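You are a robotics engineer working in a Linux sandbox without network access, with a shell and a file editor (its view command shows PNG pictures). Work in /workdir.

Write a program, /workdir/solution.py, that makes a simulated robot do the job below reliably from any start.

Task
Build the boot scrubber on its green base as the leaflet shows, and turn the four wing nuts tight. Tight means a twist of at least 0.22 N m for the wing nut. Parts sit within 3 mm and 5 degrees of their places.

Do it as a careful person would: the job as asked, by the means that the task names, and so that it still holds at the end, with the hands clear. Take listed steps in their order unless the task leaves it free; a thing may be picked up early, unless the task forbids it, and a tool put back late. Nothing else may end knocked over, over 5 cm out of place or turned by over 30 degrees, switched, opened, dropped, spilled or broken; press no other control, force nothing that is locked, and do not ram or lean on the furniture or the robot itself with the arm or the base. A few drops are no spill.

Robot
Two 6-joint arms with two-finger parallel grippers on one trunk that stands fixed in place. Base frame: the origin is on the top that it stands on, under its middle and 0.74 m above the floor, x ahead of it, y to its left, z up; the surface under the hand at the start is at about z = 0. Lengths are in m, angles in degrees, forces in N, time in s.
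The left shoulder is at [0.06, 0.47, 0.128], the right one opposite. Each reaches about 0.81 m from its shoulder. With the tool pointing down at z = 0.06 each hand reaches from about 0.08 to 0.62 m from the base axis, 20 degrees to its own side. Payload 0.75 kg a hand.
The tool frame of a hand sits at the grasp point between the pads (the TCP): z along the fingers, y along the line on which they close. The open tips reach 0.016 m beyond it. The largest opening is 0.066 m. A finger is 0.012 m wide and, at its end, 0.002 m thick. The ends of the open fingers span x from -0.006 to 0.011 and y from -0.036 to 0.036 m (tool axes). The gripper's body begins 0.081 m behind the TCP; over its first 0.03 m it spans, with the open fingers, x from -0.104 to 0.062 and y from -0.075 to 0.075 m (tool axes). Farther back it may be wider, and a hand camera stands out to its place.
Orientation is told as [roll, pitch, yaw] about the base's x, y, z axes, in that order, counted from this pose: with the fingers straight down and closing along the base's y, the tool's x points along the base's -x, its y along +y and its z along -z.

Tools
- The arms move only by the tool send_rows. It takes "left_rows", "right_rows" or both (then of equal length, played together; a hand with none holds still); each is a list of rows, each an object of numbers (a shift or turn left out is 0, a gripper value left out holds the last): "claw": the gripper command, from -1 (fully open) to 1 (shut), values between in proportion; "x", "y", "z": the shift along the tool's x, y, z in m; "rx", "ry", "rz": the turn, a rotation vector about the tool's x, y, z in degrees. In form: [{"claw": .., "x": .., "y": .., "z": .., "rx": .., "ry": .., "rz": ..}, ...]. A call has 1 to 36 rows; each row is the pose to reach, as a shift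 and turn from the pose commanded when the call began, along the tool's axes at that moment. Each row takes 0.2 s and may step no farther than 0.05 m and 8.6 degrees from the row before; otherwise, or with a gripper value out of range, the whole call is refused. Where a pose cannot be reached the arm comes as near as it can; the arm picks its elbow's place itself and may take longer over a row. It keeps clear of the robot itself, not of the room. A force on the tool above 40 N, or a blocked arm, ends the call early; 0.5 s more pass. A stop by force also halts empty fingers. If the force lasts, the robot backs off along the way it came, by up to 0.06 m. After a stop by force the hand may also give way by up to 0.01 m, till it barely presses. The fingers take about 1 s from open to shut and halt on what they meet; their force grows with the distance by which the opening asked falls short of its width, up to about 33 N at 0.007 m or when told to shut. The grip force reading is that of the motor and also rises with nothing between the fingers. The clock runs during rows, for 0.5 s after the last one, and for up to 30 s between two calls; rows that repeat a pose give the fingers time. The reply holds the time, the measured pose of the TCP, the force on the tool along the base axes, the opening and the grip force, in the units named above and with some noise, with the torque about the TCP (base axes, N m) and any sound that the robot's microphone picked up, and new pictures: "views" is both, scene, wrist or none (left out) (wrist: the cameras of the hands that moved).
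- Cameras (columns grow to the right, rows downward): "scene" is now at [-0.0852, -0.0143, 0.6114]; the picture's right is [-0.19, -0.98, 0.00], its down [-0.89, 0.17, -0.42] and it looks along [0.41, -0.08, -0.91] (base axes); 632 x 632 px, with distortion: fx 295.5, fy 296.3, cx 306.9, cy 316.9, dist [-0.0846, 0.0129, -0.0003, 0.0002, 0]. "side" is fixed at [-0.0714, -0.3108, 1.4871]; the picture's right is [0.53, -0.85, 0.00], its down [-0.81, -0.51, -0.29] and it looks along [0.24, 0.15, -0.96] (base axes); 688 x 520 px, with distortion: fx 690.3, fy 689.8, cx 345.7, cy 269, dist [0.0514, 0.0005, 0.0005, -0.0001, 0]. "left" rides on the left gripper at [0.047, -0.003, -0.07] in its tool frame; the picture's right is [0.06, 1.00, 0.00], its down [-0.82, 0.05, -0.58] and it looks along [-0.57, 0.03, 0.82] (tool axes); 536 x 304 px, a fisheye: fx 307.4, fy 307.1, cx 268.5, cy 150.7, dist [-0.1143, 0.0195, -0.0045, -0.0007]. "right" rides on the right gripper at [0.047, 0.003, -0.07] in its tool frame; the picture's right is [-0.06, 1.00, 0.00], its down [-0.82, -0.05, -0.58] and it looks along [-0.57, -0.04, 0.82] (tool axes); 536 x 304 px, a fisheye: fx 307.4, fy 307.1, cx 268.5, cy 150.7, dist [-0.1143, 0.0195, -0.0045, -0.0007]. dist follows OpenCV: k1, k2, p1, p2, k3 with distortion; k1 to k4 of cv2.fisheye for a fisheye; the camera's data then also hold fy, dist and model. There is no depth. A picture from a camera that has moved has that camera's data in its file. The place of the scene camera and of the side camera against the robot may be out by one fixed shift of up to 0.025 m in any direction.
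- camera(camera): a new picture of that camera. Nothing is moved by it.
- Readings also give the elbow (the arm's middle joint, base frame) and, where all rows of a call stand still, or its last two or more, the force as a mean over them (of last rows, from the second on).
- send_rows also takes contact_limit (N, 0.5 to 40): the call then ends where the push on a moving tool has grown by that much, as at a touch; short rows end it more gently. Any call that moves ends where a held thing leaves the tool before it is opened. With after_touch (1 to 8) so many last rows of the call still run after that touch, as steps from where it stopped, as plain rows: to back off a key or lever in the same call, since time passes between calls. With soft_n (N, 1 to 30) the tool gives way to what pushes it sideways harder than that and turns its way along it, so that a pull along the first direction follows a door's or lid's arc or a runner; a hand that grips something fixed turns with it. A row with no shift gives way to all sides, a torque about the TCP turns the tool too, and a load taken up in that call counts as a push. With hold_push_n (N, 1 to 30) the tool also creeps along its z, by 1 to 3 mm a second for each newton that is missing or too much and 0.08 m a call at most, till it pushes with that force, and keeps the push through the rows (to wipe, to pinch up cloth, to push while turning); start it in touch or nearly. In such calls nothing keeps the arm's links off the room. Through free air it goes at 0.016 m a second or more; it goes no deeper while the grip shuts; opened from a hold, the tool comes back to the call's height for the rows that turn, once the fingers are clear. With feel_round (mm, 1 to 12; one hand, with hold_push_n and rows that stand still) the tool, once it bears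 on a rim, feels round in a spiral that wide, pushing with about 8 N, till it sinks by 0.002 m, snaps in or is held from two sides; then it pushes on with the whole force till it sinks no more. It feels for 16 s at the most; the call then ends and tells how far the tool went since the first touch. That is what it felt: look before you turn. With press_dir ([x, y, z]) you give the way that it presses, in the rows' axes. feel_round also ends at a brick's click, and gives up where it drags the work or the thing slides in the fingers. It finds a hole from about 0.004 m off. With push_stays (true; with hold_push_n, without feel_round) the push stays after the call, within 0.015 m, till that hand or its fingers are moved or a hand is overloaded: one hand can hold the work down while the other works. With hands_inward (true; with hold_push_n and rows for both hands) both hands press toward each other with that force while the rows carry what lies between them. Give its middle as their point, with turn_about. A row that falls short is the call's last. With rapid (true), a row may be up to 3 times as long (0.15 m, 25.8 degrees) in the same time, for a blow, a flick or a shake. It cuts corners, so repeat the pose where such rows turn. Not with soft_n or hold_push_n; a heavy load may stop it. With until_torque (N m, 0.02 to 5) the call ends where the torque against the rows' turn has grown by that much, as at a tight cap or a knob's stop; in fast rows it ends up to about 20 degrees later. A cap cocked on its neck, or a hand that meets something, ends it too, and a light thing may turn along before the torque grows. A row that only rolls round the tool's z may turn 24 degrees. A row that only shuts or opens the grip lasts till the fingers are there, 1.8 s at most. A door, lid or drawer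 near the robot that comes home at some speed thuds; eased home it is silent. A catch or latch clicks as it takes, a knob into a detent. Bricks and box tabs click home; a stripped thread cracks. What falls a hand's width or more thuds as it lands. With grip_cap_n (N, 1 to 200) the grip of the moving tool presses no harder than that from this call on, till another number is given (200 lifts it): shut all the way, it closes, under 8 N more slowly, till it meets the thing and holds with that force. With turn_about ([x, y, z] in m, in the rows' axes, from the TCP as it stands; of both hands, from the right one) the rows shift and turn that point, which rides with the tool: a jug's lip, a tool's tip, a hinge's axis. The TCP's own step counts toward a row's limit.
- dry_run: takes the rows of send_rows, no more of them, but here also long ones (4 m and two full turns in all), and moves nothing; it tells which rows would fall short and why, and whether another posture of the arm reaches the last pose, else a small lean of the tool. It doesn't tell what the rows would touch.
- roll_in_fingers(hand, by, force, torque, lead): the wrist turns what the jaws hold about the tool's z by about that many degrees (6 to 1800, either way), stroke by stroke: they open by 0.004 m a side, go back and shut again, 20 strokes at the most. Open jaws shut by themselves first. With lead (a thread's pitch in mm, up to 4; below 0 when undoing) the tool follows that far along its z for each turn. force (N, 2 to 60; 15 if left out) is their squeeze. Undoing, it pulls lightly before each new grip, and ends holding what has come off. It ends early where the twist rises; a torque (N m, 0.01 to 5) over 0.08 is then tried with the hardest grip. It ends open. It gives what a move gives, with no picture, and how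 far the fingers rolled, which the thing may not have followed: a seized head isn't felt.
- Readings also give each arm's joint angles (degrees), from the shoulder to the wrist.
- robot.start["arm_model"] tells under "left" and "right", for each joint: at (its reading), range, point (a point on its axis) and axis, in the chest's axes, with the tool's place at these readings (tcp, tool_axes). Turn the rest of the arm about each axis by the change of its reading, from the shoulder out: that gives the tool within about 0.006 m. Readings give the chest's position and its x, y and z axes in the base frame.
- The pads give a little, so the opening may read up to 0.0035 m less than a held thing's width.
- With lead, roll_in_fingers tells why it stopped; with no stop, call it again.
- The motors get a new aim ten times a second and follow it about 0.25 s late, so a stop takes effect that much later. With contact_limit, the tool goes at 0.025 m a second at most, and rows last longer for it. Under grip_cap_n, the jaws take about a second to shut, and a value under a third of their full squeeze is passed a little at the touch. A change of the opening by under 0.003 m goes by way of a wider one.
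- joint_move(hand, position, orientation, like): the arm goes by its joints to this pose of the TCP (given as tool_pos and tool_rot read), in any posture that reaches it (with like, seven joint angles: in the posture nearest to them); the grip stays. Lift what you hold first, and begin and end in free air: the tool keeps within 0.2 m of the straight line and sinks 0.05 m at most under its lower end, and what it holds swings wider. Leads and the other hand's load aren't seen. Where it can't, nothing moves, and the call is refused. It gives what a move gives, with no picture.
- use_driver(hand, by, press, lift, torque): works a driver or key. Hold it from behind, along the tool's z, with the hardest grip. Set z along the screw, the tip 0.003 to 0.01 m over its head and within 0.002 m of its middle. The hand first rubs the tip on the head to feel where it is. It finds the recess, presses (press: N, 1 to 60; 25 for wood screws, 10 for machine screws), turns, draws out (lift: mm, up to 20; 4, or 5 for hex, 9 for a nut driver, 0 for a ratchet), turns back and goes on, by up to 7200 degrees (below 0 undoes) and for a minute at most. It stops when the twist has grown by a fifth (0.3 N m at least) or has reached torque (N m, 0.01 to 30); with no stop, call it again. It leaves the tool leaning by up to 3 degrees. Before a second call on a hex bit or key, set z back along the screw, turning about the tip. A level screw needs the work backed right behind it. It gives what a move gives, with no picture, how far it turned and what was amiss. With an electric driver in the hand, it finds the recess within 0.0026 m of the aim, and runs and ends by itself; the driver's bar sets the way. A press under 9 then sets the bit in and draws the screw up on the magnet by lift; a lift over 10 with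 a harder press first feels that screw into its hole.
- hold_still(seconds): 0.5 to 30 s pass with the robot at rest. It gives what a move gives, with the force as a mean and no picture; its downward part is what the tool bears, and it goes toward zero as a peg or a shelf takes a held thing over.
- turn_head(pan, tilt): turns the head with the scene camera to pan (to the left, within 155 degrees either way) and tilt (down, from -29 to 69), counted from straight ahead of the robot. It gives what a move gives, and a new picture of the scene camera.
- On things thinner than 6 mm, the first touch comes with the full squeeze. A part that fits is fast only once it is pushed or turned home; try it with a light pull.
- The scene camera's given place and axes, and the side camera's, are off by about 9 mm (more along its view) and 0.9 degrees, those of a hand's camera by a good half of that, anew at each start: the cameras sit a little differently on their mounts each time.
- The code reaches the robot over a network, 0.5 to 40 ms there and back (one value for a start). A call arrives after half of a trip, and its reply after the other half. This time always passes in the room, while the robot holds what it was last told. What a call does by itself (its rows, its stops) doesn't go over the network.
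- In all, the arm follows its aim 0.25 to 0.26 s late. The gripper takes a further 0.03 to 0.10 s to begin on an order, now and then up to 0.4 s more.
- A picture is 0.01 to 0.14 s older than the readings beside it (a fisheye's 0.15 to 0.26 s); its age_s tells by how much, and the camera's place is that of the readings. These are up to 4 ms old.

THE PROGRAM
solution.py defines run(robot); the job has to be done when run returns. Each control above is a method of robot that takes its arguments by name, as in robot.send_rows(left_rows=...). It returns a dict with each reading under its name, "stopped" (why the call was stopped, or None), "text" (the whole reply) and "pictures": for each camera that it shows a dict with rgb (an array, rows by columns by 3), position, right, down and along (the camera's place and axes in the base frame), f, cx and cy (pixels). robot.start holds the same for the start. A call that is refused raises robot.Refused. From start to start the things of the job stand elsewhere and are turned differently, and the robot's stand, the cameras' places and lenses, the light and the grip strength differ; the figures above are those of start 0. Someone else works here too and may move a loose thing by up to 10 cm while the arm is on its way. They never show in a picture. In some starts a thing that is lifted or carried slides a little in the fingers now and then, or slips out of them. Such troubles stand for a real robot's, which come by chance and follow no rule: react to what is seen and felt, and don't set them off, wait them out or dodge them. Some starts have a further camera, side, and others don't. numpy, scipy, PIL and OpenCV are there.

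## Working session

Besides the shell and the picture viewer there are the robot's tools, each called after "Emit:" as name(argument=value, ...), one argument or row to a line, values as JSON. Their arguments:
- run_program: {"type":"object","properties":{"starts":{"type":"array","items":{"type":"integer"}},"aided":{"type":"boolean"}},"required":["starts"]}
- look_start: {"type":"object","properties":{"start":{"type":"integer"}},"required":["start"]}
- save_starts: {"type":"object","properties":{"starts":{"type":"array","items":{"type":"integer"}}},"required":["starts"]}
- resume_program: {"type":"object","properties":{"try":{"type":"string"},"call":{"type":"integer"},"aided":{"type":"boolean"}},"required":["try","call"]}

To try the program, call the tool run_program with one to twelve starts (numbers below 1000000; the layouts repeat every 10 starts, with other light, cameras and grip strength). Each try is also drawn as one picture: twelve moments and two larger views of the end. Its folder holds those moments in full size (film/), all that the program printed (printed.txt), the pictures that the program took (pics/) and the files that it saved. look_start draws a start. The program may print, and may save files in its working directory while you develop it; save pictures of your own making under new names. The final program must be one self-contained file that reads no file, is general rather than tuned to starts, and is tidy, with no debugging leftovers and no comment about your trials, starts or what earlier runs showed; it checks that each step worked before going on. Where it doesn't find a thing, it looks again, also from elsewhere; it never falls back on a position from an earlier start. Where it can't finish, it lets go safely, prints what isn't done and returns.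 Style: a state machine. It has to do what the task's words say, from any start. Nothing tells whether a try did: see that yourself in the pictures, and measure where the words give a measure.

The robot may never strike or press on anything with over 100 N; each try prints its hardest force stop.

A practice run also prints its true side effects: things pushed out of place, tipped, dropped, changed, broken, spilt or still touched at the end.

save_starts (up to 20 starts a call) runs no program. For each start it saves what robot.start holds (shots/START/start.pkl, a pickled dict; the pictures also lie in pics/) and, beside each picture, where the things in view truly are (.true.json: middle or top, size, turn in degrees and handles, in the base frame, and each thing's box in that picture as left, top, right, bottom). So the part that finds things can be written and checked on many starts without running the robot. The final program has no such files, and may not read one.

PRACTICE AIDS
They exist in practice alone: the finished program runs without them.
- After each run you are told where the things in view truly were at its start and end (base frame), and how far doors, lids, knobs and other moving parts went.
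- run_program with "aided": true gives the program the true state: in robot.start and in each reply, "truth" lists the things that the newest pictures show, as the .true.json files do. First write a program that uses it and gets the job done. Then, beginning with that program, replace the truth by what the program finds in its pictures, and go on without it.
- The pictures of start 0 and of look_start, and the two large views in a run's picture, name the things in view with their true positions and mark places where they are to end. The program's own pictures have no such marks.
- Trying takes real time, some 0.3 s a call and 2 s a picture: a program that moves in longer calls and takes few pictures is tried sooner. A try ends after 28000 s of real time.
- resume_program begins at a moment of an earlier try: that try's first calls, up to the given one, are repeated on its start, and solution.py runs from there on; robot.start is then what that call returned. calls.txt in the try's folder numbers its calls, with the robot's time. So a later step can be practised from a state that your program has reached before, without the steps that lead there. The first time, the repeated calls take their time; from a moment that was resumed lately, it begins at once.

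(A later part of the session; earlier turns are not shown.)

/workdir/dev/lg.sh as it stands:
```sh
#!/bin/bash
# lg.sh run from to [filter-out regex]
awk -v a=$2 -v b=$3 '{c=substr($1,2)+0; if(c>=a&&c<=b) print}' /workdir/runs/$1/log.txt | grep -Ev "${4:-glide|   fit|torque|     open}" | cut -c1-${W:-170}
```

View /workdir/runs/028_start74/film.png

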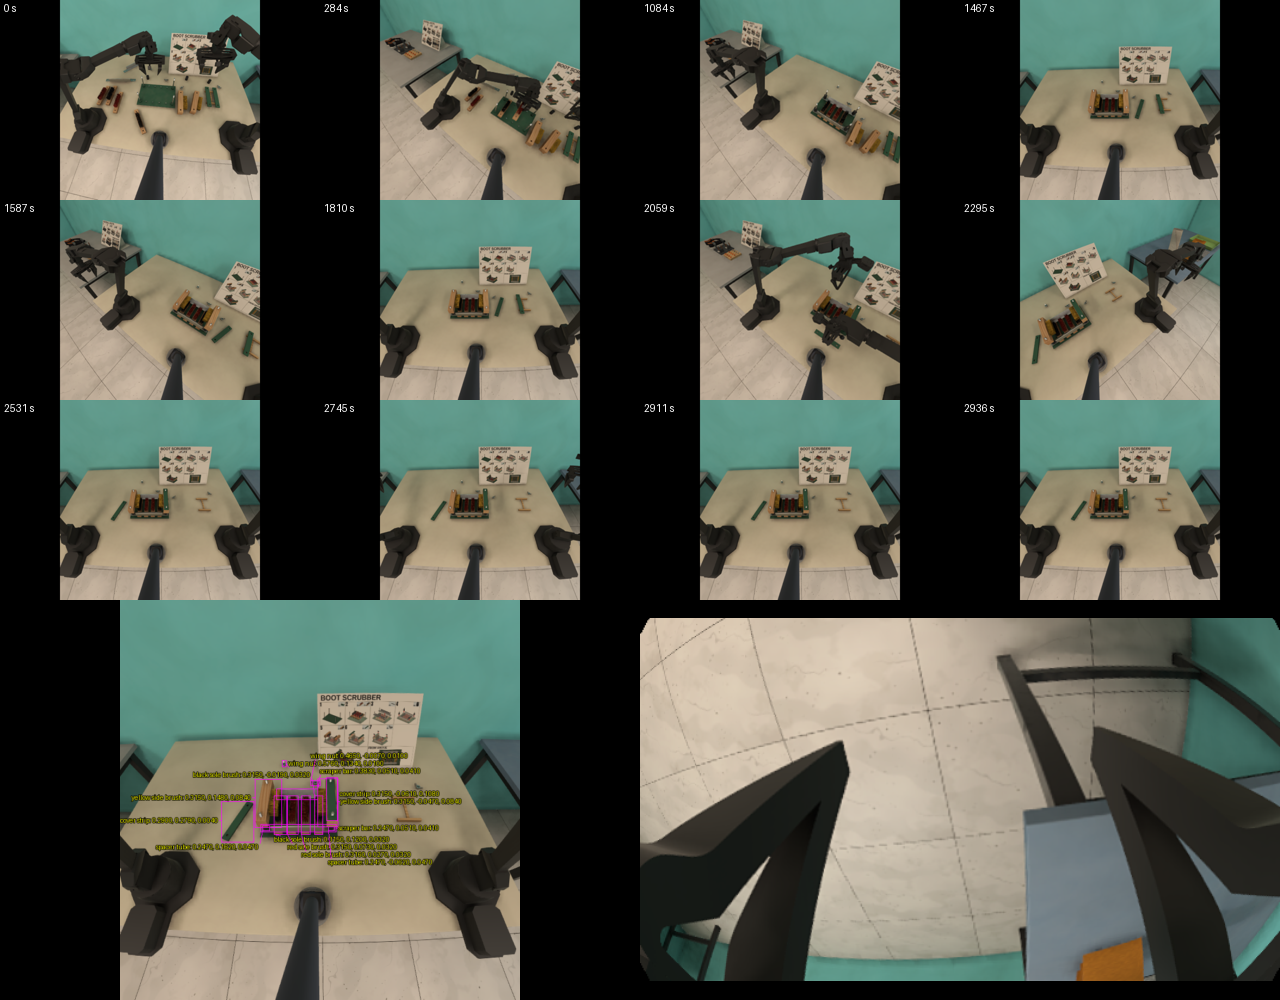

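```bash
cd /workdir; W=230 dev/lg.sh 028_start74 612 660 "glide|open" | cut -c1-260; sed -n 303,335p src/m_job.py
```

```text
[613 1363 c117] stock cov(319,-392) cov(319,-331) win(415,-436) win(583,124) win(407,-144) win(475,-16) win(343,192)
[613 1363 c117] == inspect right cover strip seat 0 tilt 0 at [ 319. -392.    0.] 177 to [318. -64.]
[614 1371 c117]   go_and_see r True
[615 1371 c117]    fit d615_9_try_posture.jpg 65/134 | -0.3 -0.3 0.2 -0.0 -0.0 -0.5
[615 1371 c117]    fit d615_0_try_posture.jpg 107/154 | 0.1 -0.8 -1.5 -0.0 -0.1 0.5
[615 1371 c117]   pinpoint True [ 331.7 -388.2   12.5] 178.3
[615 1371 c117] == grasp right cover strip seat 0 tilt 0 at [ 332. -388.   13.] 178 to [318. -64.]
[617 1374 c117]    fit d617_1_still_there.jpg 107/114 | -0.1 -0.0 -0.1 0.0 0.0 -0.2
[617 1374 c117]    agree 0.90 still_there
[617 1374 c117]   still_there True
[622 1384 c117] == bring
[626 1400 c118]   go_and_see l True
[626 1400 c118] == align
[628 1400 c118]    fit d628_2_register.jpg 17/20 0/0 70/71 | -0.1 1.3 0.1 0.2 -0.0 -0.0
[628 1400 c118]    fit d628_3_register.jpg 17/20 0/0 70/71 | -0.1 1.3 0.1 0.2 -0.0 -0.0
[628 1400 c118]    fit d628_4_measure_held.jpg 144/152 100/101 2/2 12/17 0/0 18/20 0/0 70/71 | 0.5 1.3 1.3 -0.1 0.0 0.0 | -0.9 0.1 0.3 -0.2 0.4 -0.2 | 0.1 0.2 -0.2 -0.0 0.0 0.0
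[628 1400 c118]    fit d628_5_measure_held.jpg 144/152 100/101 2/2 12/17 0/0 18/20 0/0 70/71 | 0.5 1.3 1.3 -0.1 0.0 0.0 | -0.9 0.1 0.3 -0.2 0.4 -0.2 | 0.1 0.2 -0.2 -0.0 0.0 0.0
[628 1400 c118]    fit d628_6_measure_held.jpg 145/153 100/101 2/2 12/17 0/0 18/20 0/0 70/71 | 0.5 1.3 1.3 -0.1 0.0 0.0 | -0.9 0.0 -1.0 -0.2 0.4 -0.2 | 0.1 0.2 -0.2 -0.0 0.0 0.0
[628 1400 c119]    fit d628_7_measure_held.jpg 145/153 100/101 2/2 12/17 0/0 18/20 0/0 70/71 | 0.5 1.3 1.3 -0.1 0.0 0.0 | -0.9 0.0 -1.0 -0.2 0.4 -0.2 | 0.1 0.2 -0.2 -0.0 0.0 0.0
[628 1400 c119]    fit d628_8_measure_held.jpg 145/153 100/101 2/2 12/17 0/0 18/20 0/0 70/71 | 0.6 1.3 1.3 -0.1 0.0 0.0 | -0.3 0.0 -1.0 -0.2 0.4 -0.2 | 0.1 0.2 -0.2 -0.0 0.0 0.0
[628 1400 c119]    fit d628_9_measure_held.jpg 145/153 100/101 2/2 12/17 0/0 18/20 0/0 70/71 | 0.6 1.3 1.3 -0.1 0.0 0.0 | -0.3 0.0 -1.0 -0.2 0.4 -0.2 | 0.1 0.2 -0.2 -0.0 0.0 0.0
[628 1400 c119]   held 0.95 True from target [ 0.6  2.9 52.   0.3  0.4  0.4] in hand [ 1.2  0.1  0.5  0.2  0.3 -0.2]
[632 1404 c119]    fit d632_0_register.jpg 10/12 0/0 35/38 | -0.0 1.3 0.0 0.2 -0.0 0.0
[632 1404 c119]    fit d632_1_register.jpg 10/12 0/0 35/38 | -0.0 1.3 0.0 0.2 -0.0 0.0
[632 1404 c119]    fit d632_2_measure_held.jpg 145/153 93/95 0/0 8/9 0/0 9/10 0/0 29/36 | 0.4 1.3 0.9 -0.1 -0.0 0.0 | -0.2 0.1 0.0 -0.2 0.1 -0.1 | 0.1 0.5 0.0 -0.1 0.0 0.0
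[632 1404 c120]    fit d632_3_measure_held.jpg 145/153 93/95 0/0 8/9 0/0 9/10 0/0 30/36 | 0.5 1.3 0.9 -0.1 -0.0 0.0 | -0.2 0.1 0.0 -0.2 0.1 -0.1 | 0.1 0.4 -0.0 -0.1 0.0 0.0
[632 1404 c120]    fit d632_4_measure_held.jpg 145/153 93/95 0/0 8/9 0/0 9/10 0/0 30/36 | 0.5 1.3 0.9 -0.1 -0.0 0.0 | -0.2 0.0 -2.1 -0.2 -0.4 -0.1 | 0.1 0.5 -0.0 -0.1 0.0 0.0
[632 1404 c120]    fit d632_5_measure_held.jpg 145/153 93/95 0/0 8/9 0/0 9/10 0/0 29/36 | 0.5 1.3 0.9 -0.1 -0.0 0.0 | -0.2 0.0 -2.1 -0.2 -0.4 -0.1 | 0.1 0.5 0.0 -0.1 0.0 0.0
[632 1404 c120]   held 0.95 True from target [-1.2  0.1 29.1 -0.   0.3  0.1] in hand [ 1.4  0.1  0.5  0.2  0.4 -0.1]
[632 1404 c120] == insert
[637 1411 c120]    fit d637_6_register.jpg 4/6 0/0 27/31 | -0.0 1.1 -0.1 0.2 0.0 0.0
[637 1411 c120]    fit d637_7_register.jpg 3/6 0/0 30/34 | -0.0 1.2 -0.2 0.3 -0.0 -0.0
[637 1411 c120]    fit d637_8_measure_held.jpg 145/152 85/89 0/0 6/8 0/0 3/5 0/0 18/27 | 0.3 1.3 0.8 -0.1 -0.1 0.1 | 0.2 -0.0 -0.5 -0.1 0.3 -0.2 | 0.1 0.6 0.1 -0.1 0.0 -0.0
[637 1411 c120]   held 0.95 True from target [-0.1  0.4 19.   0.1  0.4  0. ] in hand [ 1.1 -0.  -0.1  0.1  0.7 -0.2]
[637 1411 c120]   on_pegs False
[638 1419 c120]   FEEL (np.float64(0.014999419472421619), 0.003)
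[641 1420 c120]    fit d641_9_register.jpg 1/5 0/0 24/27 | -0.1 1.1 -0.1 0.2 0.0 0.0
[641 1420 c121]    fit d641_0_register.jpg 1/5 0/0 24/27 | -0.1 1.1 -0.1 0.2 0.0 0.0
[641 1420 c121]    fit d641_1_measure_held.jpg 144/153 75/87 0/0 4/7 0/22 3/3 0/0 22/25 | 0.5 1.3 0.7 -0.1 -0.0 -0.0 | -0.2 0.0 0.5 -0.2 0.4 -0.3 | 0.1 0.4 0.1 -0.1 0.0 0.0
[641 1420 c121]    fit d641_2_measure_held.jpg 146/153 77/88 0/0 4/7 0/17 3/3 0/0 23/25 | 0.4 1.3 0.7 -0.1 0.0 -0.0 | -0.8 0.0 0.5 -0.2 0.4 -0.3 | 0.1 0.4 0.1 -0.1 0.0 0.0
[641 1420 c121]   held 0.91 True from target [ 1.  -2.2 13.7 -0.3  0.6  0.3] in hand [ 1.1  0.   0.4  0.2  1.1 -0.3]
[641 1420 c121]   on_pegs True
[641 1420 c121] == lower
[645 1424 c121]    fit d645_3_register.jpg 10/15 0/0 20/20 | -0.0 1.2 -0.2 0.2 0.0 0.0
[645 1424 c121]    fit d645_4_register.jpg 10/15 0/0 20/20 | -0.0 1.2 -0.1 0.2 0.0 0.0
[645 1424 c121]    fit d645_5_measure_held.jpg 112/140 30/31 1/13 1/4 0/51 11/15 0/0 15/19 | 0.3 1.4 1.0 -0.0 0.0 -0.0 | -0.0 0.1 -0.0 -0.1 0.0 -0.3 | 0.1 0.4 0.1 -0.1 0.0 0.0
[645 1424 c121] SETBACK lower Setback('the base is not where it was') 
[645 1424 c121] == recover
[648 1432 c121] == lay_down
[654 1445 c121] == choose
[654 1445 c121] == review
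[659 1467 c123]    fit d659_6_track_base.jpg 44/53 5/5 6/6 5/5 6/6 46/76 23/34 4/4 0/0 4/4 0/0 32/33 22/32 | 0.1 0.1 -0.0 -0.0 -0.0 0.1
[659 1467 c123]   track_base True [319.43  48.08   2.4 ] -0.83
[659 1467 c123] == choose
[660 1469 c124]    fit d660_7_track_base.jpg 44/53 5/5 6/6 5/5 6/6 47/76 22/34 3/4 0/0 4/4 0/0 32/33 24/32 | 0.0 -0.1 -0.0 -0.0 -0.0 -0.0
[660 1469 c124]   track_base True [319.43  48.02   2.4 ] -0.85
            guesses.append(part.frame)
        return [guess for i, guess in enumerate(guesses) if not any(np.allclose(guess, old) for old in guesses[:i])]

    def measure_held(self, search=False):
        """Measures the held part against the base with both hands' cameras; returns how well it fits."""
        self.check_hold()
        arm, part, landmarks = self.move.arm, self.move.part, self.landmarks()
        arm.correct()
        self.cell.held[arm] = part, self.pinched(self.cell.held[arm][1])
        (own, _), *others = sights = self.look_at_work()
        self.follow_hand()
        for view, scene in others:
            register(view, landmarks, scene)
        pad, of_part = arm.tool @ pose(PAD - Z * 4 * MM), [(view, part, scene) for view, scene in sights]
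        of_base = [(view, body, scene) for view, scene in sights for body in landmarks]
        cameras = [thing for view, _ in sights for thing in (view, *view.screens)]
        starts, trials = [thing.frame for thing in cameras], []
        margin = 0.02 if len(part.kind.holes) > 1 else 0.05
        rocking = np.array([0.5, 3, 6 if part.kind is NUT else 0.3]) * DEG
        steps = camera_steps(of_base[:len(landmarks)]) if search else [np.zeros(6)]
        for (rank, part.frame), step in itertools.product(enumerate(self.slid_poses(of_part, pad, search)), steps):
            place(cameras, starts)
            hand = Belief([own, part, *own.screens], 0.8 * MM, 0.2 * DEG, pad)
            hand.apply(np.r_[step[:3] @ pad[:3, :3], 0, 0, 0])
            support = fit(of_part + of_base, [hand, Belief([part], np.array([1.2, 0.3, 1.5]) * MM, rocking, pad),
                                              *(Belief([view], 0.5 * MM, 0.1 * DEG) for view, _ in others)], (6, 4, 3, 2))
            merit = share(support[:len(sights)]) + share(support[len(sights):]) - margin * bool(rank) - 0.03 * step.any()
            trials.append((merit, support, own.frame, part.frame))
        _, support, camera, part.frame = max(trials, key=lambda trial: trial[0])
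        if support[len(sights):, 1].sum() > 40 and share(support[len(sights):]) < 0.3:
            raise Setback("the base is not where it was")
        arm.correct(camera @ inverse(arm.mount))
        self.cell.held[arm] = part, inverse(arm.tool) @ part.frame
```

```bash
cd /workdir; grep "track_base\|adjust" runs/028_start74/log.txt | cut -c1-120; grep "fit.*track_base" runs/028_start74/log.txt | cut -c1-220 | tail -32; cat src/i_bench.py
```

```text
[23 51 c7] adjust 0.19 [329.52  53.11   3.01] -0.25
[25 56 c8] adjust 0.45 [329.22  50.89   3.12] 0.35
[28 68 c9] adjust 0.44 [329.57  51.15   3.05] 0.64
[32 79 c10] adjust 0.74 [330.45  50.95   2.84] 0.69
[34 86 c10] adjust 0.82 [330.42  51.5    2.95] 0.44
[45 130 c15] adjust 0.81 [322.92  46.64   2.89] -0.57
[48 134 c16] adjust 0.84 [320.19  44.6    2.75] -0.85
[50 137 c16] adjust 0.87 [319.17  43.53   2.54] -0.84
[52 141 c16] adjust 0.87 [319.85  43.88   2.39] -0.75
[54 144 c17] adjust 0.85 [319.99  43.98   2.4 ] -0.73
[56 154 c17] adjust 0.85 [319.99  43.98   2.4 ] -0.73
[57 156 c19]    fit d057_7_track_base.jpg 120/168 | -0.3 -1.9 -0.0 -0.0 0.0 0.2
[57 156 c19]   track_base True [319.75  46.1    2.4 ] -0.58
[203 460 c46]    fit d203_5_track_base.jpg 98/134 16/16 20/20 15/15 20/21 | 0.4 0.9 0.0 -0.0 -0.0 -0.3
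[203 460 c46]   track_base True [320.17  47.05   2.4 ] -0.93
[266 610 c60]    fit d266_2_track_base.jpg 84/119 13/13 12/12 10/11 13/13 64/87 | -0.4 -0.4 -0.0 -0.0 -0.0 0.1
[266 610 c60]   track_base True [319.73  46.68   2.4 ] -0.85
[267 612 c61]    fit d267_3_track_base.jpg 87/119 13/13 12/12 11/11 13/13 63/87 | 0.0 -0.2 -0.0 -0.0 -0.0 0.0
[267 612 c61]   track_base True [319.76  46.52   2.4 ] -0.84
[312 730 c71]    fit d312_6_track_base.jpg 69/94 5/5 6/6 5/5 6/6 69/87 59/66 | 0.0 0.6 0.0 -0.0 -0.0 -0.0
[312 730 c71]   track_base True [319.81  47.15   2.4 ] -0.87
[492 1092 c97]    fit d492_3_track_base.jpg 60/84 5/5 6/6 5/5 6/6 57/77 47/58 6/10 8/8 8/9 7/8 | -0.1 0.1 -0.0 -0.0 -0.0
[492 1092 c97]   track_base True [319.72  47.26   2.4 ] -0.94
[611 1358 c116]    fit d611_8_track_base.jpg 45/53 5/5 6/6 5/5 6/6 49/76 23/34 3/4 0/0 3/4 0/0 32/33 23/32 | -0.4 0.7 -0
[611 1358 c116]   track_base True [319.36  47.97   2.4 ] -0.88
[659 1467 c123]    fit d659_6_track_base.jpg 44/53 5/5 6/6 5/5 6/6 46/76 23/34 4/4 0/0 4/4 0/0 32/33 22/32 | 0.1 0.1 -0.
[659 1467 c123]   track_base True [319.43  48.08   2.4 ] -0.83
[660 1469 c124]    fit d660_7_track_base.jpg 44/53 5/5 6/6 5/5 6/6 47/76 22/34 3/4 0/0 4/4 0/0 32/33 24/32 | 0.0 -0.1 -0
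[660 1469 c124]   track_base True [319.43  48.02   2.4 ] -0.85
[709 1580 c132]    fit d709_5_track_base.jpg 46/53 5/5 6/6 5/5 6/6 51/76 28/34 3/4 0/0 3/4 0/0 32/33 22/32 | 0.1 0.0 0.0
[709 1580 c132]   track_base True [319.56  48.04   2.4 ] -0.93
[710 1583 c133]    fit d710_6_track_base.jpg 45/53 5/5 6/6 5/5 6/6 54/76 29/34 4/4 0/0 3/4 0/0 33/33 22/32 | -0.1 -0.0 0
[710 1583 c133]   track_base True [319.5  48.    2.4] -0.9
[759 1687 c141]    fit d759_6_track_base.jpg 44/53 5/5 6/6 5/5 6/6 48/76 27/34 4/4 0/0 4/4 0/0 32/33 24/32 | 0.3 0.1 0.0
[759 1687 c141]   track_base True [319.78  48.12   2.4 ] -0.91
[762 1698 c142]    fit d762_7_track_base.jpg 45/53 5/5 6/6 5/5 6/6 50/76 21/34 3/4 0/0 4/4 0/0 32/33 22/32 | -0.1 -0.1 0
[762 1698 c142]   track_base True [319.71  48.07   2.4 ] -0.92
[809 1799 c149]    fit d809_9_track_base.jpg 45/53 5/5 6/6 5/5 6/6 50/76 25/34 3/4 0/0 4/4 0/0 32/33 23/32 | 0.0 0.1 0.0
[809 1799 c149]   track_base True [319.72  48.12   2.4 ] -0.93
[812 1810 c150]    fit d812_0_track_base.jpg 44/53 5/5 6/6 5/5 6/6 53/76 24/34 3/4 0/0 4/4 0/0 32/33 21/32 | -0.1 -0.1 0
[812 1810 c150]   track_base True [319.66  48.07   2.4 ] -0.92
[878 1938 c160]    fit d878_3_track_base.jpg 46/53 5/5 6/6 5/5 6/6 52/76 20/34 3/4 0/0 3/4 0/0 32/33 23/32 | 0.1 0.0 0.0
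[878 1938 c160]   track_base True [319.77  48.09   2.4 ] -0.94
[881 1949 c161]    fit d881_4_track_base.jpg 46/53 5/5 6/6 5/5 6/6 54/76 23/34 3/4 0/0 3/4 0/0 31/33 27/32 | -0.1 0.0 0.
[881 1949 c161]   track_base True [319.64  48.1    2.4 ] -0.91
[1066 2290 c189]    fit d1066_8_track_base.jpg 45/52 5/5 6/6 5/5 6/6 56/76 25/34 3/4 0/0 2/4 0/0 32/33 9/11 35/39 | 0.1 
[1066 2290 c189]   track_base True [319.79  48.58   2.4 ] -1.03
[1067 2292 c190]    fit d1067_9_track_base.jpg 45/52 5/5 6/6 5/5 6/6 55/76 23/34 4/4 0/0 3/4 0/0 32/33 10/11 35/39 | 0.0
[1067 2292 c190]   track_base True [319.83  48.64   2.4 ] -1.03
[1203 2529 c211]    fit d1203_3_track_base.jpg 42/51 5/5 6/6 5/5 6/6 56/76 24/34 3/4 0/0 4/4 0/0 32/33 11/11 34/39 | -0.
[1203 2529 c211]   track_base True [319.76  48.32   2.4 ] -0.99
[1204 2531 c212]    fit d1204_4_track_base.jpg 43/51 5/5 6/6 5/5 6/6 59/79 24/34 0/0 0/0 1/1 0/0 32/33 11/11 34/39 | -0.
[1204 2531 c212]   track_base True [319.62  48.38   2.4 ] -1.01
[1334 2744 c233]    fit d1334_5_track_base.jpg 38/45 5/5 8/8 5/5 7/8 54/79 22/35 0/0 0/0 0/0 0/0 32/32 8/12 33/40 | -0.3
[1334 2744 c233]   track_base True [319.31  48.26   2.4 ] -1.0
[1337 2756 c234]    fit d1337_6_track_base.jpg 32/37 9/9 18/18 1/9 10/18 41/70 23/41 0/0 0/0 0/0 0/0 21/30 6/17 21/30 | 
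[1337 2756 c234]   track_base True [319.64  48.01   2.4 ] -1.39
[1401 2876 c242]    fit d1401_1_track_base.jpg 0/8 0/0 0/0 0/0 0/0 38/51 1/22 0/0 0/0 0/0 0/0 0/0 0/0 0/0 | 0.2 0.9 0.0 
[1401 2876 c242]   track_base False [319.64  48.01   2.4 ] -1.39
[1401 2876 c253]    fit d1401_2_track_base.jpg 0/8 0/0 0/0 0/0 0/0 38/51 1/22 0/0 0/0 0/0 0/0 0/0 0/0 0/0 | 0.2 0.9 0.0 
[1401 2876 c253]   track_base False [319.64  48.01   2.4 ] -1.39
[1403 2889 c254]    fit d1403_3_track_base.jpg 0/8 0/0 0/0 0/0 0/0 34/51 0/22 0/0 0/0 0/0 0/0 0/0 0/0 0/0 | 0.3 0.9 0.0 
[1403 2889 c254]   track_base False [319.64  48.01   2.4 ] -1.39
[1403 2889 c264]    fit d1403_4_track_base.jpg 0/8 0/0 0/0 0/0 0/0 34/51 0/22 0/0 0/0 0/0 0/0 0/0 0/0 0/0 | 0.3 0.9 0.0 
[1403 2889 c264]   track_base False [319.64  48.01   2.4 ] -1.39
[1407 2911 c265]    fit d1407_5_track_base.jpg 0/8 0/0 0/0 0/0 0/0 34/51 2/22 0/0 0/0 0/0 0/0 0/0 0/0 0/0 | 0.3 0.9 0.0 
[1407 2911 c265]   track_base False [319.64  48.01   2.4 ] -1.39
[1407 2911 c275]    fit d1407_6_track_base.jpg 0/8 0/0 0/0 0/0 0/0 34/51 2/22 0/0 0/0 0/0 0/0 0/0 0/0 0/0 | 0.3 0.9 0.0 
[1407 2911 c275]   track_base False [319.64  48.01   2.4 ] -1.39
[1408 2924 c276]    fit d1408_7_track_base.jpg 1/8 0/0 0/0 0/0 0/0 34/51 0/22 0/0 0/0 0/0 0/0 0/0 0/0 0/0 | 0.3 0.6 0.0 
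[1408 2924 c276]   track_base False [319.64  48.01   2.4 ] -1.39
[1408 2924 c287]    fit d1408_8_track_base.jpg 1/8 0/0 0/0 0/0 0/0 34/51 0/22 0/0 0/0 0/0 0/0 0/0 0/0 0/0 | 0.3 0.6 0.0 
[1408 2924 c287]   track_base False [319.64  48.01   2.4 ] -1.39
[1409 2936 c288]    fit d1409_9_track_base.jpg 1/8 0/0 0/0 0/0 0/0 36/51 0/22 0/0 0/0 0/0 0/0 0/0 0/0 0/0 | 0.2 0.5 0.0 
[1409 2936 c288]   track_base False [319.64  48.01   2.4 ] -1.39
[1409 2936 c298]    fit d1409_0_track_base.jpg 1/8 0/0 0/0 0/0 0/0 36/51 0/22 0/0 0/0 0/0 0/0 0/0 0/0 0/0 | 0.2 0.5 0.0 
[1409 2936 c298]   track_base False [319.64  48.01   2.4 ] -1.39
[203 460 c46]    fit d203_5_track_base.jpg 98/134 16/16 20/20 15/15 20/21 | 0.4 0.9 0.0 -0.0 -0.0 -0.3
[266 610 c60]    fit d266_2_track_base.jpg 84/119 13/13 12/12 10/11 13/13 64/87 | -0.4 -0.4 -0.0 -0.0 -0.0 0.1
[267 612 c61]    fit d267_3_track_base.jpg 87/119 13/13 12/12 11/11 13/13 63/87 | 0.0 -0.2 -0.0 -0.0 -0.0 0.0
[312 730 c71]    fit d312_6_track_base.jpg 69/94 5/5 6/6 5/5 6/6 69/87 59/66 | 0.0 0.6 0.0 -0.0 -0.0 -0.0
[492 1092 c97]    fit d492_3_track_base.jpg 60/84 5/5 6/6 5/5 6/6 57/77 47/58 6/10 8/8 8/9 7/8 | -0.1 0.1 -0.0 -0.0 -0.0 -0.1
[611 1358 c116]    fit d611_8_track_base.jpg 45/53 5/5 6/6 5/5 6/6 49/76 23/34 3/4 0/0 3/4 0/0 32/33 23/32 | -0.4 0.7 -0.0 -0.0 -0.0 0.1
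[659 1467 c123]    fit d659_6_track_base.jpg 44/53 5/5 6/6 5/5 6/6 46/76 23/34 4/4 0/0 4/4 0/0 32/33 22/32 | 0.1 0.1 -0.0 -0.0 -0.0 0.1
[660 1469 c124]    fit d660_7_track_base.jpg 44/53 5/5 6/6 5/5 6/6 47/76 22/34 3/4 0/0 4/4 0/0 32/33 24/32 | 0.0 -0.1 -0.0 -0.0 -0.0 -0.0
[709 1580 c132]    fit d709_5_track_base.jpg 46/53 5/5 6/6 5/5 6/6 51/76 28/34 3/4 0/0 3/4 0/0 32/33 22/32 | 0.1 0.0 0.0 -0.0 -0.0 -0.1
[710 1583 c133]    fit d710_6_track_base.jpg 45/53 5/5 6/6 5/5 6/6 54/76 29/34 4/4 0/0 3/4 0/0 33/33 22/32 | -0.1 -0.0 0.0 -0.0 -0.0 0.0
[759 1687 c141]    fit d759_6_track_base.jpg 44/53 5/5 6/6 5/5 6/6 48/76 27/34 4/4 0/0 4/4 0/0 32/33 24/32 | 0.3 0.1 0.0 -0.0 -0.0 -0.0
[762 1698 c142]    fit d762_7_track_base.jpg 45/53 5/5 6/6 5/5 6/6 50/76 21/34 3/4 0/0 4/4 0/0 32/33 22/32 | -0.1 -0.1 0.0 -0.0 -0.0 -0.0
[809 1799 c149]    fit d809_9_track_base.jpg 45/53 5/5 6/6 5/5 6/6 50/76 25/34 3/4 0/0 4/4 0/0 32/33 23/32 | 0.0 0.1 0.0 -0.0 -0.0 -0.0
[812 1810 c150]    fit d812_0_track_base.jpg 44/53 5/5 6/6 5/5 6/6 53/76 24/34 3/4 0/0 4/4 0/0 32/33 21/32 | -0.1 -0.1 0.0 -0.0 -0.0 0.0
[878 1938 c160]    fit d878_3_track_base.jpg 46/53 5/5 6/6 5/5 6/6 52/76 20/34 3/4 0/0 3/4 0/0 32/33 23/32 | 0.1 0.0 0.0 -0.0 -0.0 -0.0
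[881 1949 c161]    fit d881_4_track_base.jpg 46/53 5/5 6/6 5/5 6/6 54/76 23/34 3/4 0/0 3/4 0/0 31/33 27/32 | -0.1 0.0 0.0 -0.0 -0.0 0.0
[1066 2290 c189]    fit d1066_8_track_base.jpg 45/52 5/5 6/6 5/5 6/6 56/76 25/34 3/4 0/0 2/4 0/0 32/33 9/11 35/39 | 0.1 0.5 -0.0 -0.0 -0.0 -0.1
[1067 2292 c190]    fit d1067_9_track_base.jpg 45/52 5/5 6/6 5/5 6/6 55/76 23/34 4/4 0/0 3/4 0/0 32/33 10/11 35/39 | 0.0 0.1 -0.0 -0.0 -0.0 -0.0
[1203 2529 c211]    fit d1203_3_track_base.jpg 42/51 5/5 6/6 5/5 6/6 56/76 24/34 3/4 0/0 4/4 0/0 32/33 11/11 34/39 | -0.1 -0.3 -0.0 -0.0 -0.0 0.0
[1204 2531 c212]    fit d1204_4_track_base.jpg 43/51 5/5 6/6 5/5 6/6 59/79 24/34 0/0 0/0 1/1 0/0 32/33 11/11 34/39 | -0.1 0.1 -0.0 -0.0 -0.0 -0.0
[1334 2744 c233]    fit d1334_5_track_base.jpg 38/45 5/5 8/8 5/5 7/8 54/79 22/35 0/0 0/0 0/0 0/0 32/32 8/12 33/40 | -0.3 -0.1 -0.0 -0.0 -0.0 0.0
[1337 2756 c234]    fit d1337_6_track_base.jpg 32/37 9/9 18/18 1/9 10/18 41/70 23/41 0/0 0/0 0/0 0/0 21/30 6/17 21/30 | 0.3 -0.2 -0.0 -0.0 -0.0 -0.4
[1401 2876 c242]    fit d1401_1_track_base.jpg 0/8 0/0 0/0 0/0 0/0 38/51 1/22 0/0 0/0 0/0 0/0 0/0 0/0 0/0 | 0.2 0.9 0.0 -0.0 0.0 0.5
[1401 2876 c253]    fit d1401_2_track_base.jpg 0/8 0/0 0/0 0/0 0/0 38/51 1/22 0/0 0/0 0/0 0/0 0/0 0/0 0/0 | 0.2 0.9 0.0 -0.0 0.0 0.5
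[1403 2889 c254]    fit d1403_3_track_base.jpg 0/8 0/0 0/0 0/0 0/0 34/51 0/22 0/0 0/0 0/0 0/0 0/0 0/0 0/0 | 0.3 0.9 0.0 -0.0 0.0 0.5
[1403 2889 c264]    fit d1403_4_track_base.jpg 0/8 0/0 0/0 0/0 0/0 34/51 0/22 0/0 0/0 0/0 0/0 0/0 0/0 0/0 | 0.3 0.9 0.0 -0.0 0.0 0.5
[1407 2911 c265]    fit d1407_5_track_base.jpg 0/8 0/0 0/0 0/0 0/0 34/51 2/22 0/0 0/0 0/0 0/0 0/0 0/0 0/0 | 0.3 0.9 0.0 -0.0 -0.0 0.5
[1407 2911 c275]    fit d1407_6_track_base.jpg 0/8 0/0 0/0 0/0 0/0 34/51 2/22 0/0 0/0 0/0 0/0 0/0 0/0 0/0 | 0.3 0.9 0.0 -0.0 -0.0 0.5
[1408 2924 c276]    fit d1408_7_track_base.jpg 1/8 0/0 0/0 0/0 0/0 34/51 0/22 0/0 0/0 0/0 0/0 0/0 0/0 0/0 | 0.3 0.6 0.0 -0.0 -0.0 0.5
[1408 2924 c287]    fit d1408_8_track_base.jpg 1/8 0/0 0/0 0/0 0/0 34/51 0/22 0/0 0/0 0/0 0/0 0/0 0/0 0/0 | 0.3 0.6 0.0 -0.0 -0.0 0.5
[1409 2936 c288]    fit d1409_9_track_base.jpg 1/8 0/0 0/0 0/0 0/0 36/51 0/22 0/0 0/0 0/0 0/0 0/0 0/0 0/0 | 0.2 0.5 0.0 -0.0 -0.0 0.5
[1409 2936 c298]    fit d1409_0_track_base.jpg 1/8 0/0 0/0 0/0 0/0 36/51 0/22 0/0 0/0 0/0 0/0 0/0 0/0 0/0 | 0.2 0.5 0.0 -0.0 -0.0 0.5
# ---------------------------------------------------------------- what is known of the bench

WALL, LEAST_SUPPORT = 0.765, 0.3
TABLE_TOP = [box((-100, 900), (-900, 900), (-23, -3), TABLE, False)]
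HEAD_POLE = Body(POLE, pose())
ROOM = [Body([box((WALL / MM, 800), (-900, 900), (0, 700), CLUTTER, False)], pose()), HEAD_POLE]


class Bench:
    def __init__(self):
        self.base, self.leaflet, self.racks, self.parts, self.ruled_out = None, [], [], [], []
        self.head_shift, self.head_turn = np.zeros(3), np.eye(3)
        self.unexplained, self.upset = np.zeros((0, 3)), set()

    def bodies(self, without=None):
        return ([self.base] * (self.base is not None) + self.leaflet + self.racks
                + [part for part in self.parts if part is not without])

    def seated(self):
        return [part for part in self.parts if part.seat is not None]

    def built(self):
        return [self.base] + self.seated()

    def loose(self, kind):
        return [part for part in self.parts if part.kind is kind and part.seat is None]

    def strays(self):
        return [part for part in self.parts if part.astray]

    def free_seats(self, kind):
        taken = [part.seat for part in self.parts if part.kind is kind]
        return [seat for seat in range(len(kind.seats)) if seat not in taken]

    def seat_frame(self, kind, seat):
        return self.base.frame @ kind.seats[seat]

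    def find_base(self, view):
        """Finds the base in a picture whose camera is not yet known well. True if it is there."""
        score, frame = Ground([view]).best(BASE_PATTERN, FEET)
        if score < 0.5:
            return False
        base = Body(BASE, flat_pose(*frame[:3, 3], wrap(yaw_of(frame), np.pi)))
        support = fit([(view, base, [base])], [Belief([base], 0.02, np.array([2, 2, 5]) * DEG)], (8, 5, 3, 2))
        if share(support) < 0.4:
            return False
        self.base = Body(BASE, flat_pose(*base.frame[:2, 3], FEET, yaw_of(base.frame)))
        view.frame = self.base.frame @ inverse(base.frame) @ view.frame
        return True

    def learn_head(self, view):
        self.head_shift, self.head_turn = view.eye - view.given[:3, 3], view.given[:3, :3].T @ view.frame[:3, :3]

    def head_frame(self, view):
        return pose(view.given[:3, 3] + self.head_shift, view.given[:3, :3] @ self.head_turn)

    def place_head(self, view):
        """Finds the pose of the head's camera by the base."""
        view.frame = self.head_frame(view)
        fit([(view, self.base, self.built())], [Belief([view], 4 * MM, 0.4 * DEG)], (4, 3, 2))

    def track_base(self, view, reach):
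        """Looks for the base within reach of its place, and moves it there with all that is on it."""
        view.frame, step = self.head_frame(view), 4 * MM
        built = [Body(body.solids, body.frame) for body in self.built()]
        sightings = [(view, body, built) for body in built]
        nudge = best_nudge(sightings, self.base.frame, (reach, reach, 0, 0, 0, reach / 0.2), (step,) * 5 + (2 * DEG,))
        for body in built:
            body.frame = nudge @ body.frame
        found = share(fit(sightings, [Belief(built, (step, step, 1e-5), (1e-4, 1e-4, 2 * DEG))], (4, 3, 2, 2))) > 0.52
        if found:
            place(self.built(), [body.frame for body in built])
        return found

    def find_leaflet(self, views):
        score, frame = Ground(views).best(LEAFLET_PATTERN, yaws=np.arange(-44, 45, 2) * DEG)
        if score > 0.5:
            self.leaflet = [Body(LEAFLET, frame)]
            fit([(view, *self.leaflet, self.leaflet) for view in views],
                [Belief(self.leaflet, (0.015, 0.015, 1e-4), np.array([0.1, 1, 4]) * DEG)], (8, 5, 3))

    def rule_out(self, part):
        """Forgets a part that is not where it was thought to be."""
        self.parts.remove(part)
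        self.ruled_out.append(part)

    def postures(self, kind):
        return [posture for posture in kind.postures if kind in self.upset or not posture.fallen]

    def take_stock(self, views, whole_table=True):
        """Finds the loose parts. Wide pictures replace what was known of them, near ones add to it."""
        former = [part for part in self.parts if part.seat is None and not part.astray and whole_table]
        self.parts = [part for part in self.parts if part not in former]
        ground = Ground(views)
        ground.explain(self.leaflet + [HEAD_POLE], 4)
        ground.crop_to_table()
        ground.explain([self.base] + self.parts)
        for kind in SEARCH_ORDER:
            wanted = len(self.free_seats(kind))
            while 0 < wanted and len(self.loose(kind)) < wanted + 2 * (kind is NUT):
                postures = self.postures(kind)[:1 if kind is NUT else None]
                score, frame, posture = max(((*ground.best(posture.pattern, posture.level), posture)
                                             for posture in postures), key=lambda match: match[0])
                if score < posture.least_score * (1 if whole_table else 0.85):
                    break
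                part = Part(kind, frame @ posture.rest)
                ground.explain([part])
                if not part.is_among(self.ruled_out, 0.015) and part.corners()[:, 0].max() < WALL:
                    self.parts.append(part)
            for part in former:
                if part.kind is kind and not part.is_among(self.parts, 0.03):
                    if len(self.loose(kind)) < wanted or (wanted and kind is NUT and ground.hides(part.frame[:3, 3])):
                        self.parts.append(part)
        if not self.racks and len(self.loose(STRIP)) == 2:
            self.racks = [Body(RACK, flattened(part.frame)) for part in self.loose(STRIP)]
        if whole_table:
            strange = ~np.isin(ground.layer(4 * MM), (TABLE, CLUTTER, PAPER)).reshape(ground.shape)
            cells = ground.cells[ndimage.binary_opening(strange, np.ones((3, 3))).ravel()]
            self.unexplained = np.c_[cells, np.zeros(len(cells))]

    def still_there(self, view, part):
        """Checks a part's measured place in a picture from close above it, and refines it."""
        scene, start = self.bodies(), part.frame
        sightings, small = [(view, part, scene)], len(part.kind.holes) == 1
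        if small:
            search_pose(sightings, pose(start[:3, 3]), (3 * MM, 3 * MM, 0, 0, 0, 24 * DEG), (0.75 * MM,) * 5 + (2 * DEG,))
        belief = Belief([part], np.array([1, 1, 0.5]) * MM, np.array([0.1, 0.1, 4 if small else 1]) * DEG,
                        pose(part.frame[:3, 3]))
        support = fit(sightings, [belief], (3, 2) if small else (8, 5, 3, 2))
        colours = 0.3 if part.kind in (BAR, NUT) else agreement(view, part, scene)
        if support[0, 1] < 12 and colours > 0.5:
            part.frame = start
            return True
        if share(support) > 0.3 and colours > 0.2 and norm(gap(part.frame, start)[:3]) < 5 * MM:
            return True
        part.frame = start
        return False

    def try_posture(self, view, part, posture, flat):
        """Fits the part in a posture near a flat pose. Returns the support that it finds, and its pose."""
        kind, trial = part.kind, Part(part.kind, flat @ posture.rest)
        sightings = [(view, trial, self.bodies(part) + [trial])]
        span, swing = (0.012, 15 * DEG) if len(kind.holes) == 1 else (0.012, 1.4 * posture.pattern.yaw_step)
        search_pose(sightings, flat, (span, span, 0, 0, 0, swing * (kind is not SPACER or posture.fallen)),
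                    (1.2 * MM,) * 5 + (swing / 4,))
        pivot = trial.frame @ inverse(posture.rest)
        belief = Belief([trial], np.array([3, 3, 1]) * MM, (posture.wobble, 0.3 * DEG, 6 * DEG), pivot)
        return share(fit(sightings, [belief], (6, 4, 3, 2))), trial.frame

    def pinpoint(self, view, part):
        """Measures a loose part in a hand's picture. False if it is not near its place."""
        kind, centre = part.kind, part.frame[:3, 3]
        radius = 0.06 if kind in self.upset else 0.03
        ground = Ground([view], centre, radius + 0.17, 2 * MM)
        alike = (kind, BLACK_SOLE) if kind is SPACER else (kind,)
        ground.explain([body for body in self.bodies(part) if getattr(body, "kind", kind) in alike], 0)
        trials = []
        for posture in self.postures(kind):
            reach = radius + norm(posture.pattern.anchor)
            score, flat = ground.best(posture.pattern, posture.level, lambda cells: norm(cells - centre[:2]) < reach)
            if score < 0.7 * posture.least_score or norm(flat[:2, 3] - centre[:2]) > radius:
                if kind is not BAR or posture.fallen:
                    continue
                flat = flattened(part.frame)
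            trials += [self.try_posture(view, part, posture, flat @ flat_pose(0, 0, 0, yaw)) for yaw in posture.yaws]
        support, frame = max(trials, key=lambda pair: pair[0], default=(0, None))
        if support >= LEAST_SUPPORT:
            part.frame = frame
        return support >= LEAST_SUPPORT

    def find_on_pegs(self, view, part, target):
        """Looks for the part anywhere between its seat and the tops of its pegs. True if it is there."""
        kind, scene = part.kind, self.bodies(part)
        travel = kind.peg + self.base.frame[2, 3] - target[2, 3]
        register(view, self.built(), scene)
        trials = []
        for height, yaw in itertools.product(np.arange(0, travel, 0.008), kind.postures[0].yaws if kind is NUT else [0]):
            trial = Part(kind, target @ flat_pose(0, 0, height, yaw))
            sightings = [(view, trial, scene + [trial])]
            search_pose(sightings, trial.frame, (0, 0, 0.005, 0, 5 * DEG * (len(kind.holes) > 1), 15 * DEG * (kind is NUT)),
                        (1, 1, MM, 1, 0.7 * DEG, 4 * DEG))
            belief = Belief([trial], np.array([0.5, 0.5, 2]) * MM, np.array([1, 1, 6 if kind is NUT else 0.3]) * DEG)
            trials.append((share(fit(sightings, [belief], (4, 3, 2))), trial.frame))
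        support, frame = max(trials, key=lambda pair: pair[0])
        if support >= 0.5:
            part.frame = frame
        return support >= 0.5

    def trace(self, views, part, radius):
        """Finds a fallen part, within the radius of its place, in pictures from several sides. True if it is there."""
        scene, trials = self.bodies(part), []
        for view in views:
            register(view, self.built(), scene)
        traces = Traces(views, scene + ROOM + [Body(TABLE_TOP, pose())])
        for score, frame in traces.best_poses(part.solids, part.frame[:3, 3], radius)[:6]:
            trial = Part(part.kind, frame)
            support = fit([(view, trial, scene + [trial]) for view in views],
                          [Belief([trial], 4 * MM, 6 * DEG)], (10, 7, 5, 3, 2))
            trials.append((min(share(support), 2 * score), trial.frame))
        support, frame = max(trials, key=lambda pair: pair[0])
        if support > 0.4:
            part.come_to_rest(frame)
        return support > 0.4

    def free_spots(self):
        """Places on the table that are clear of all known things, with the room around each."""
        spots = np.array(list(itertools.product(np.arange(0.08, 0.5, 0.02), np.arange(-0.4, 0.41, 0.025), [0.0])))
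        room = np.full(len(spots), np.inf)
        for solid, back, wire in Crowd(self.bodies() + ROOM).pieces:
            room = np.minimum(room, solid.distance(carry(back, spots + Z * max(wire[:, 2].min(), 0))))
        if len(self.unexplained):
            room = np.minimum(room, norm(spots[:, None] - self.unexplained[::3]).min(1))
        return spots[room > 0.035], room[room > 0.035]
```

```bash
cd /workdir; for s in 70 71 72 73 74 75 76 77 78 79; do echo "$s adj: $(grep adjust runs/028_start$s/log.txt | tail -1 | cut -d' ' -f5-)"; grep "  track_base" runs/028_start$s/log.txt | sed 's/.*True//; s/ *[0-9.]* *\]/]/' | tr -s ' ' | head -12 | tr '\n' ' '; echo; done; python3 - <<'EOF'
import cv2,numpy as np
d='/workdir/runs/028_start74/'
a=cv2.imread(d+'d645_5_measure_held.jpg'); b=cv2.imread(d+'d1401_1_track_base.jpg'); c=cv2.imread(d+'d1337_6_track_base.jpg')
b=b[330:700,200:700]; c=c[330:700,200:700]
bc=np.hstack([b,c]); bc=cv2.resize(bc,(a.shape[1],int(bc.shape[0]*a.shape[1]/bc.shape[1])))
cv2.imwrite('/workdir/v/a.jpg',np.vstack([a,bc]))
EOF
```

```text
70 adj: 0.63 [ 314.77 -148.27    2.5 ] 0.05
 [ 314.7 -148.22] 0.22  [ 315.15 -148.35] 0.08  [ 315.06 -148.34] 0.09  [ 314.58 -148.18] 0.18  [ 314.22 -148.06] 0.15  [ 314.38 -148.07] 0.08  [ 313.8 -147.93] 0.16  [ 313.1 -148.71] 0.58  [ 312.4 -149.04] 0.32  [ 312.39 -149.07] 0.36 
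71 adj: 0.89 [266.48 100.35   2.74] 0.54
 [266.58 100.43] 0.56  [266.71 100.43] 0.53  [266.72 100.42] 0.52  [266.81 100.51] 0.54  [266.12 100.32] 0.45  [265.97 100.56] 0.56  [266.31 101.] 0.66  [266.2 101.24] 0.71  [266.08 101.26] 0.59  [265.11 101.97] 1.11  [265.15 102.08] 1.16 
72 adj: 0.84 [308.35 -48.31   2.15] 0.51
 [308.4 -48.22] 0.55  [308.5 -48.19] 0.55  [308.46 -48.22] 0.55  [308.51 -48.43] 0.64  [308.59 -48.46] 0.7  [308.6 -48.33] 0.71  [308.76 -48.39] 0.72  [308.71 -48.37] 0.7  [308.55 -48.29] 0.79  [308.44 -47.97] 0.81  [307.81 -48.15] 0.53  [307.84 -48.08] 0.53 
73 adj: 0.86 [311.83 150.27   2.37] -0.15
 [311.76 150.19] -0.14  [311.84 150.22] -0.14  [311.84 150.22] -0.15  [311.89 150.26] -0.16  [311.87 150.25] -0.15  [312.06 150.28] -0.14  [311.87 150.28] -0.08  [311.58 150.16] 0.05  [311.61 150.15] -0.12  [311.59 150.01] -0.18  [311.62 149.98] -0.16  [311.64 150.02] -0.2 
74 adj: 0.85 [319.99  43.98   2.4 ] -0.73
 [319.75 46.1] -0.58  [320.17 47.05] -0.93  [319.73 46.68] -0.85  [319.76 46.52] -0.84  [319.81 47.15] -0.87  [319.72 47.26] -0.94  [319.36 47.97] -0.88  [319.43 48.08] -0.83  [319.43 48.02] -0.85  [319.56 48.04] -0.93  [319.5 48.] -0.9  [319.78 48.12] -0.91 
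75 adj: 0.9 [316.43  55.31   2.95] 0.41
 [316.29 55.28] 0.36  [316.53 55.61] 0.26  [316.32 55.48] 0.3  [316.51 55.61] 0.3  [316.21 55.56] 0.29  [316.19 55.21] 0.25  [315.74 55.77] 0.51  [315.74 55.86] 0.5  [315.74 55.91] 0.47  [315.73 55.89] 0.47 
76 adj: 0.62 [314.56 148.95   2.84] -0.04
 [314.54 148.92] 0.02  [314.75 149.13] -0.0  [314.73 149.17] 0.01  [314.84 149.22] -0.01  [314.55 149.05] -0.05  [314.45 148.95] 0.05  [314.68 149.07] -0.09  [314.48 149.01] -0.07  [314.48 148.85] -0.08  [314.5 148.95] -0.09  [313.47 149.38] 0.26 
77 adj: 1.0 [320.78 100.8    2.27] 0.23
 [320.75 100.78] 0.26  [321.2 101.03] 0.21  [321.03 100.86] 0.25  [320.85 100.86] 0.25  [320.85 100.88] 0.2  [320.97 100.89] 0.26  [321.1 101.46] 0.39  [320.45 101.17] 0.27  [320.47 101.04] 0.16  [320.49 101.1] 0.13  [320.26 101.38] 0.3  [320.2 101.42] 0.29 
78 adj: 0.88 [ 316.71 -152.56    2.49] -0.03
 [ 316.59 -152.55] -0.09  [ 316.85 -152.84] -0.06  [ 317.23 -152.67] -0.05  [ 317.34 -152.74] -0.04  [ 317.24 -152.65] -0.06  [ 316.98 -152.9] -0.13  [ 316.93 -152.47] 0.02  [ 316.37 -152.76] 0.24  [ 316.43 -152.91] 0.25  [ 315.71 -153.23] -0.02  [ 315.72 -153.29] -0.0 
79 adj: 0.9 [316.73  51.6    2.43] 0.41
 [316.85 51.66] 0.37  [316.88 51.7] 0.43  [316.88 51.61] 0.43  [316.77 51.85] 0.29  [316.7 51.76] 0.25  [316.69 51.81] 0.24  [316.88 51.8] 0.44  [317.49 51.81] 0.48  [318.21 51.83] 0.54  [316.54 51.73] 0.42  [316.38 51.74] 0.39  [316.41 51.72] 0.39 
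```

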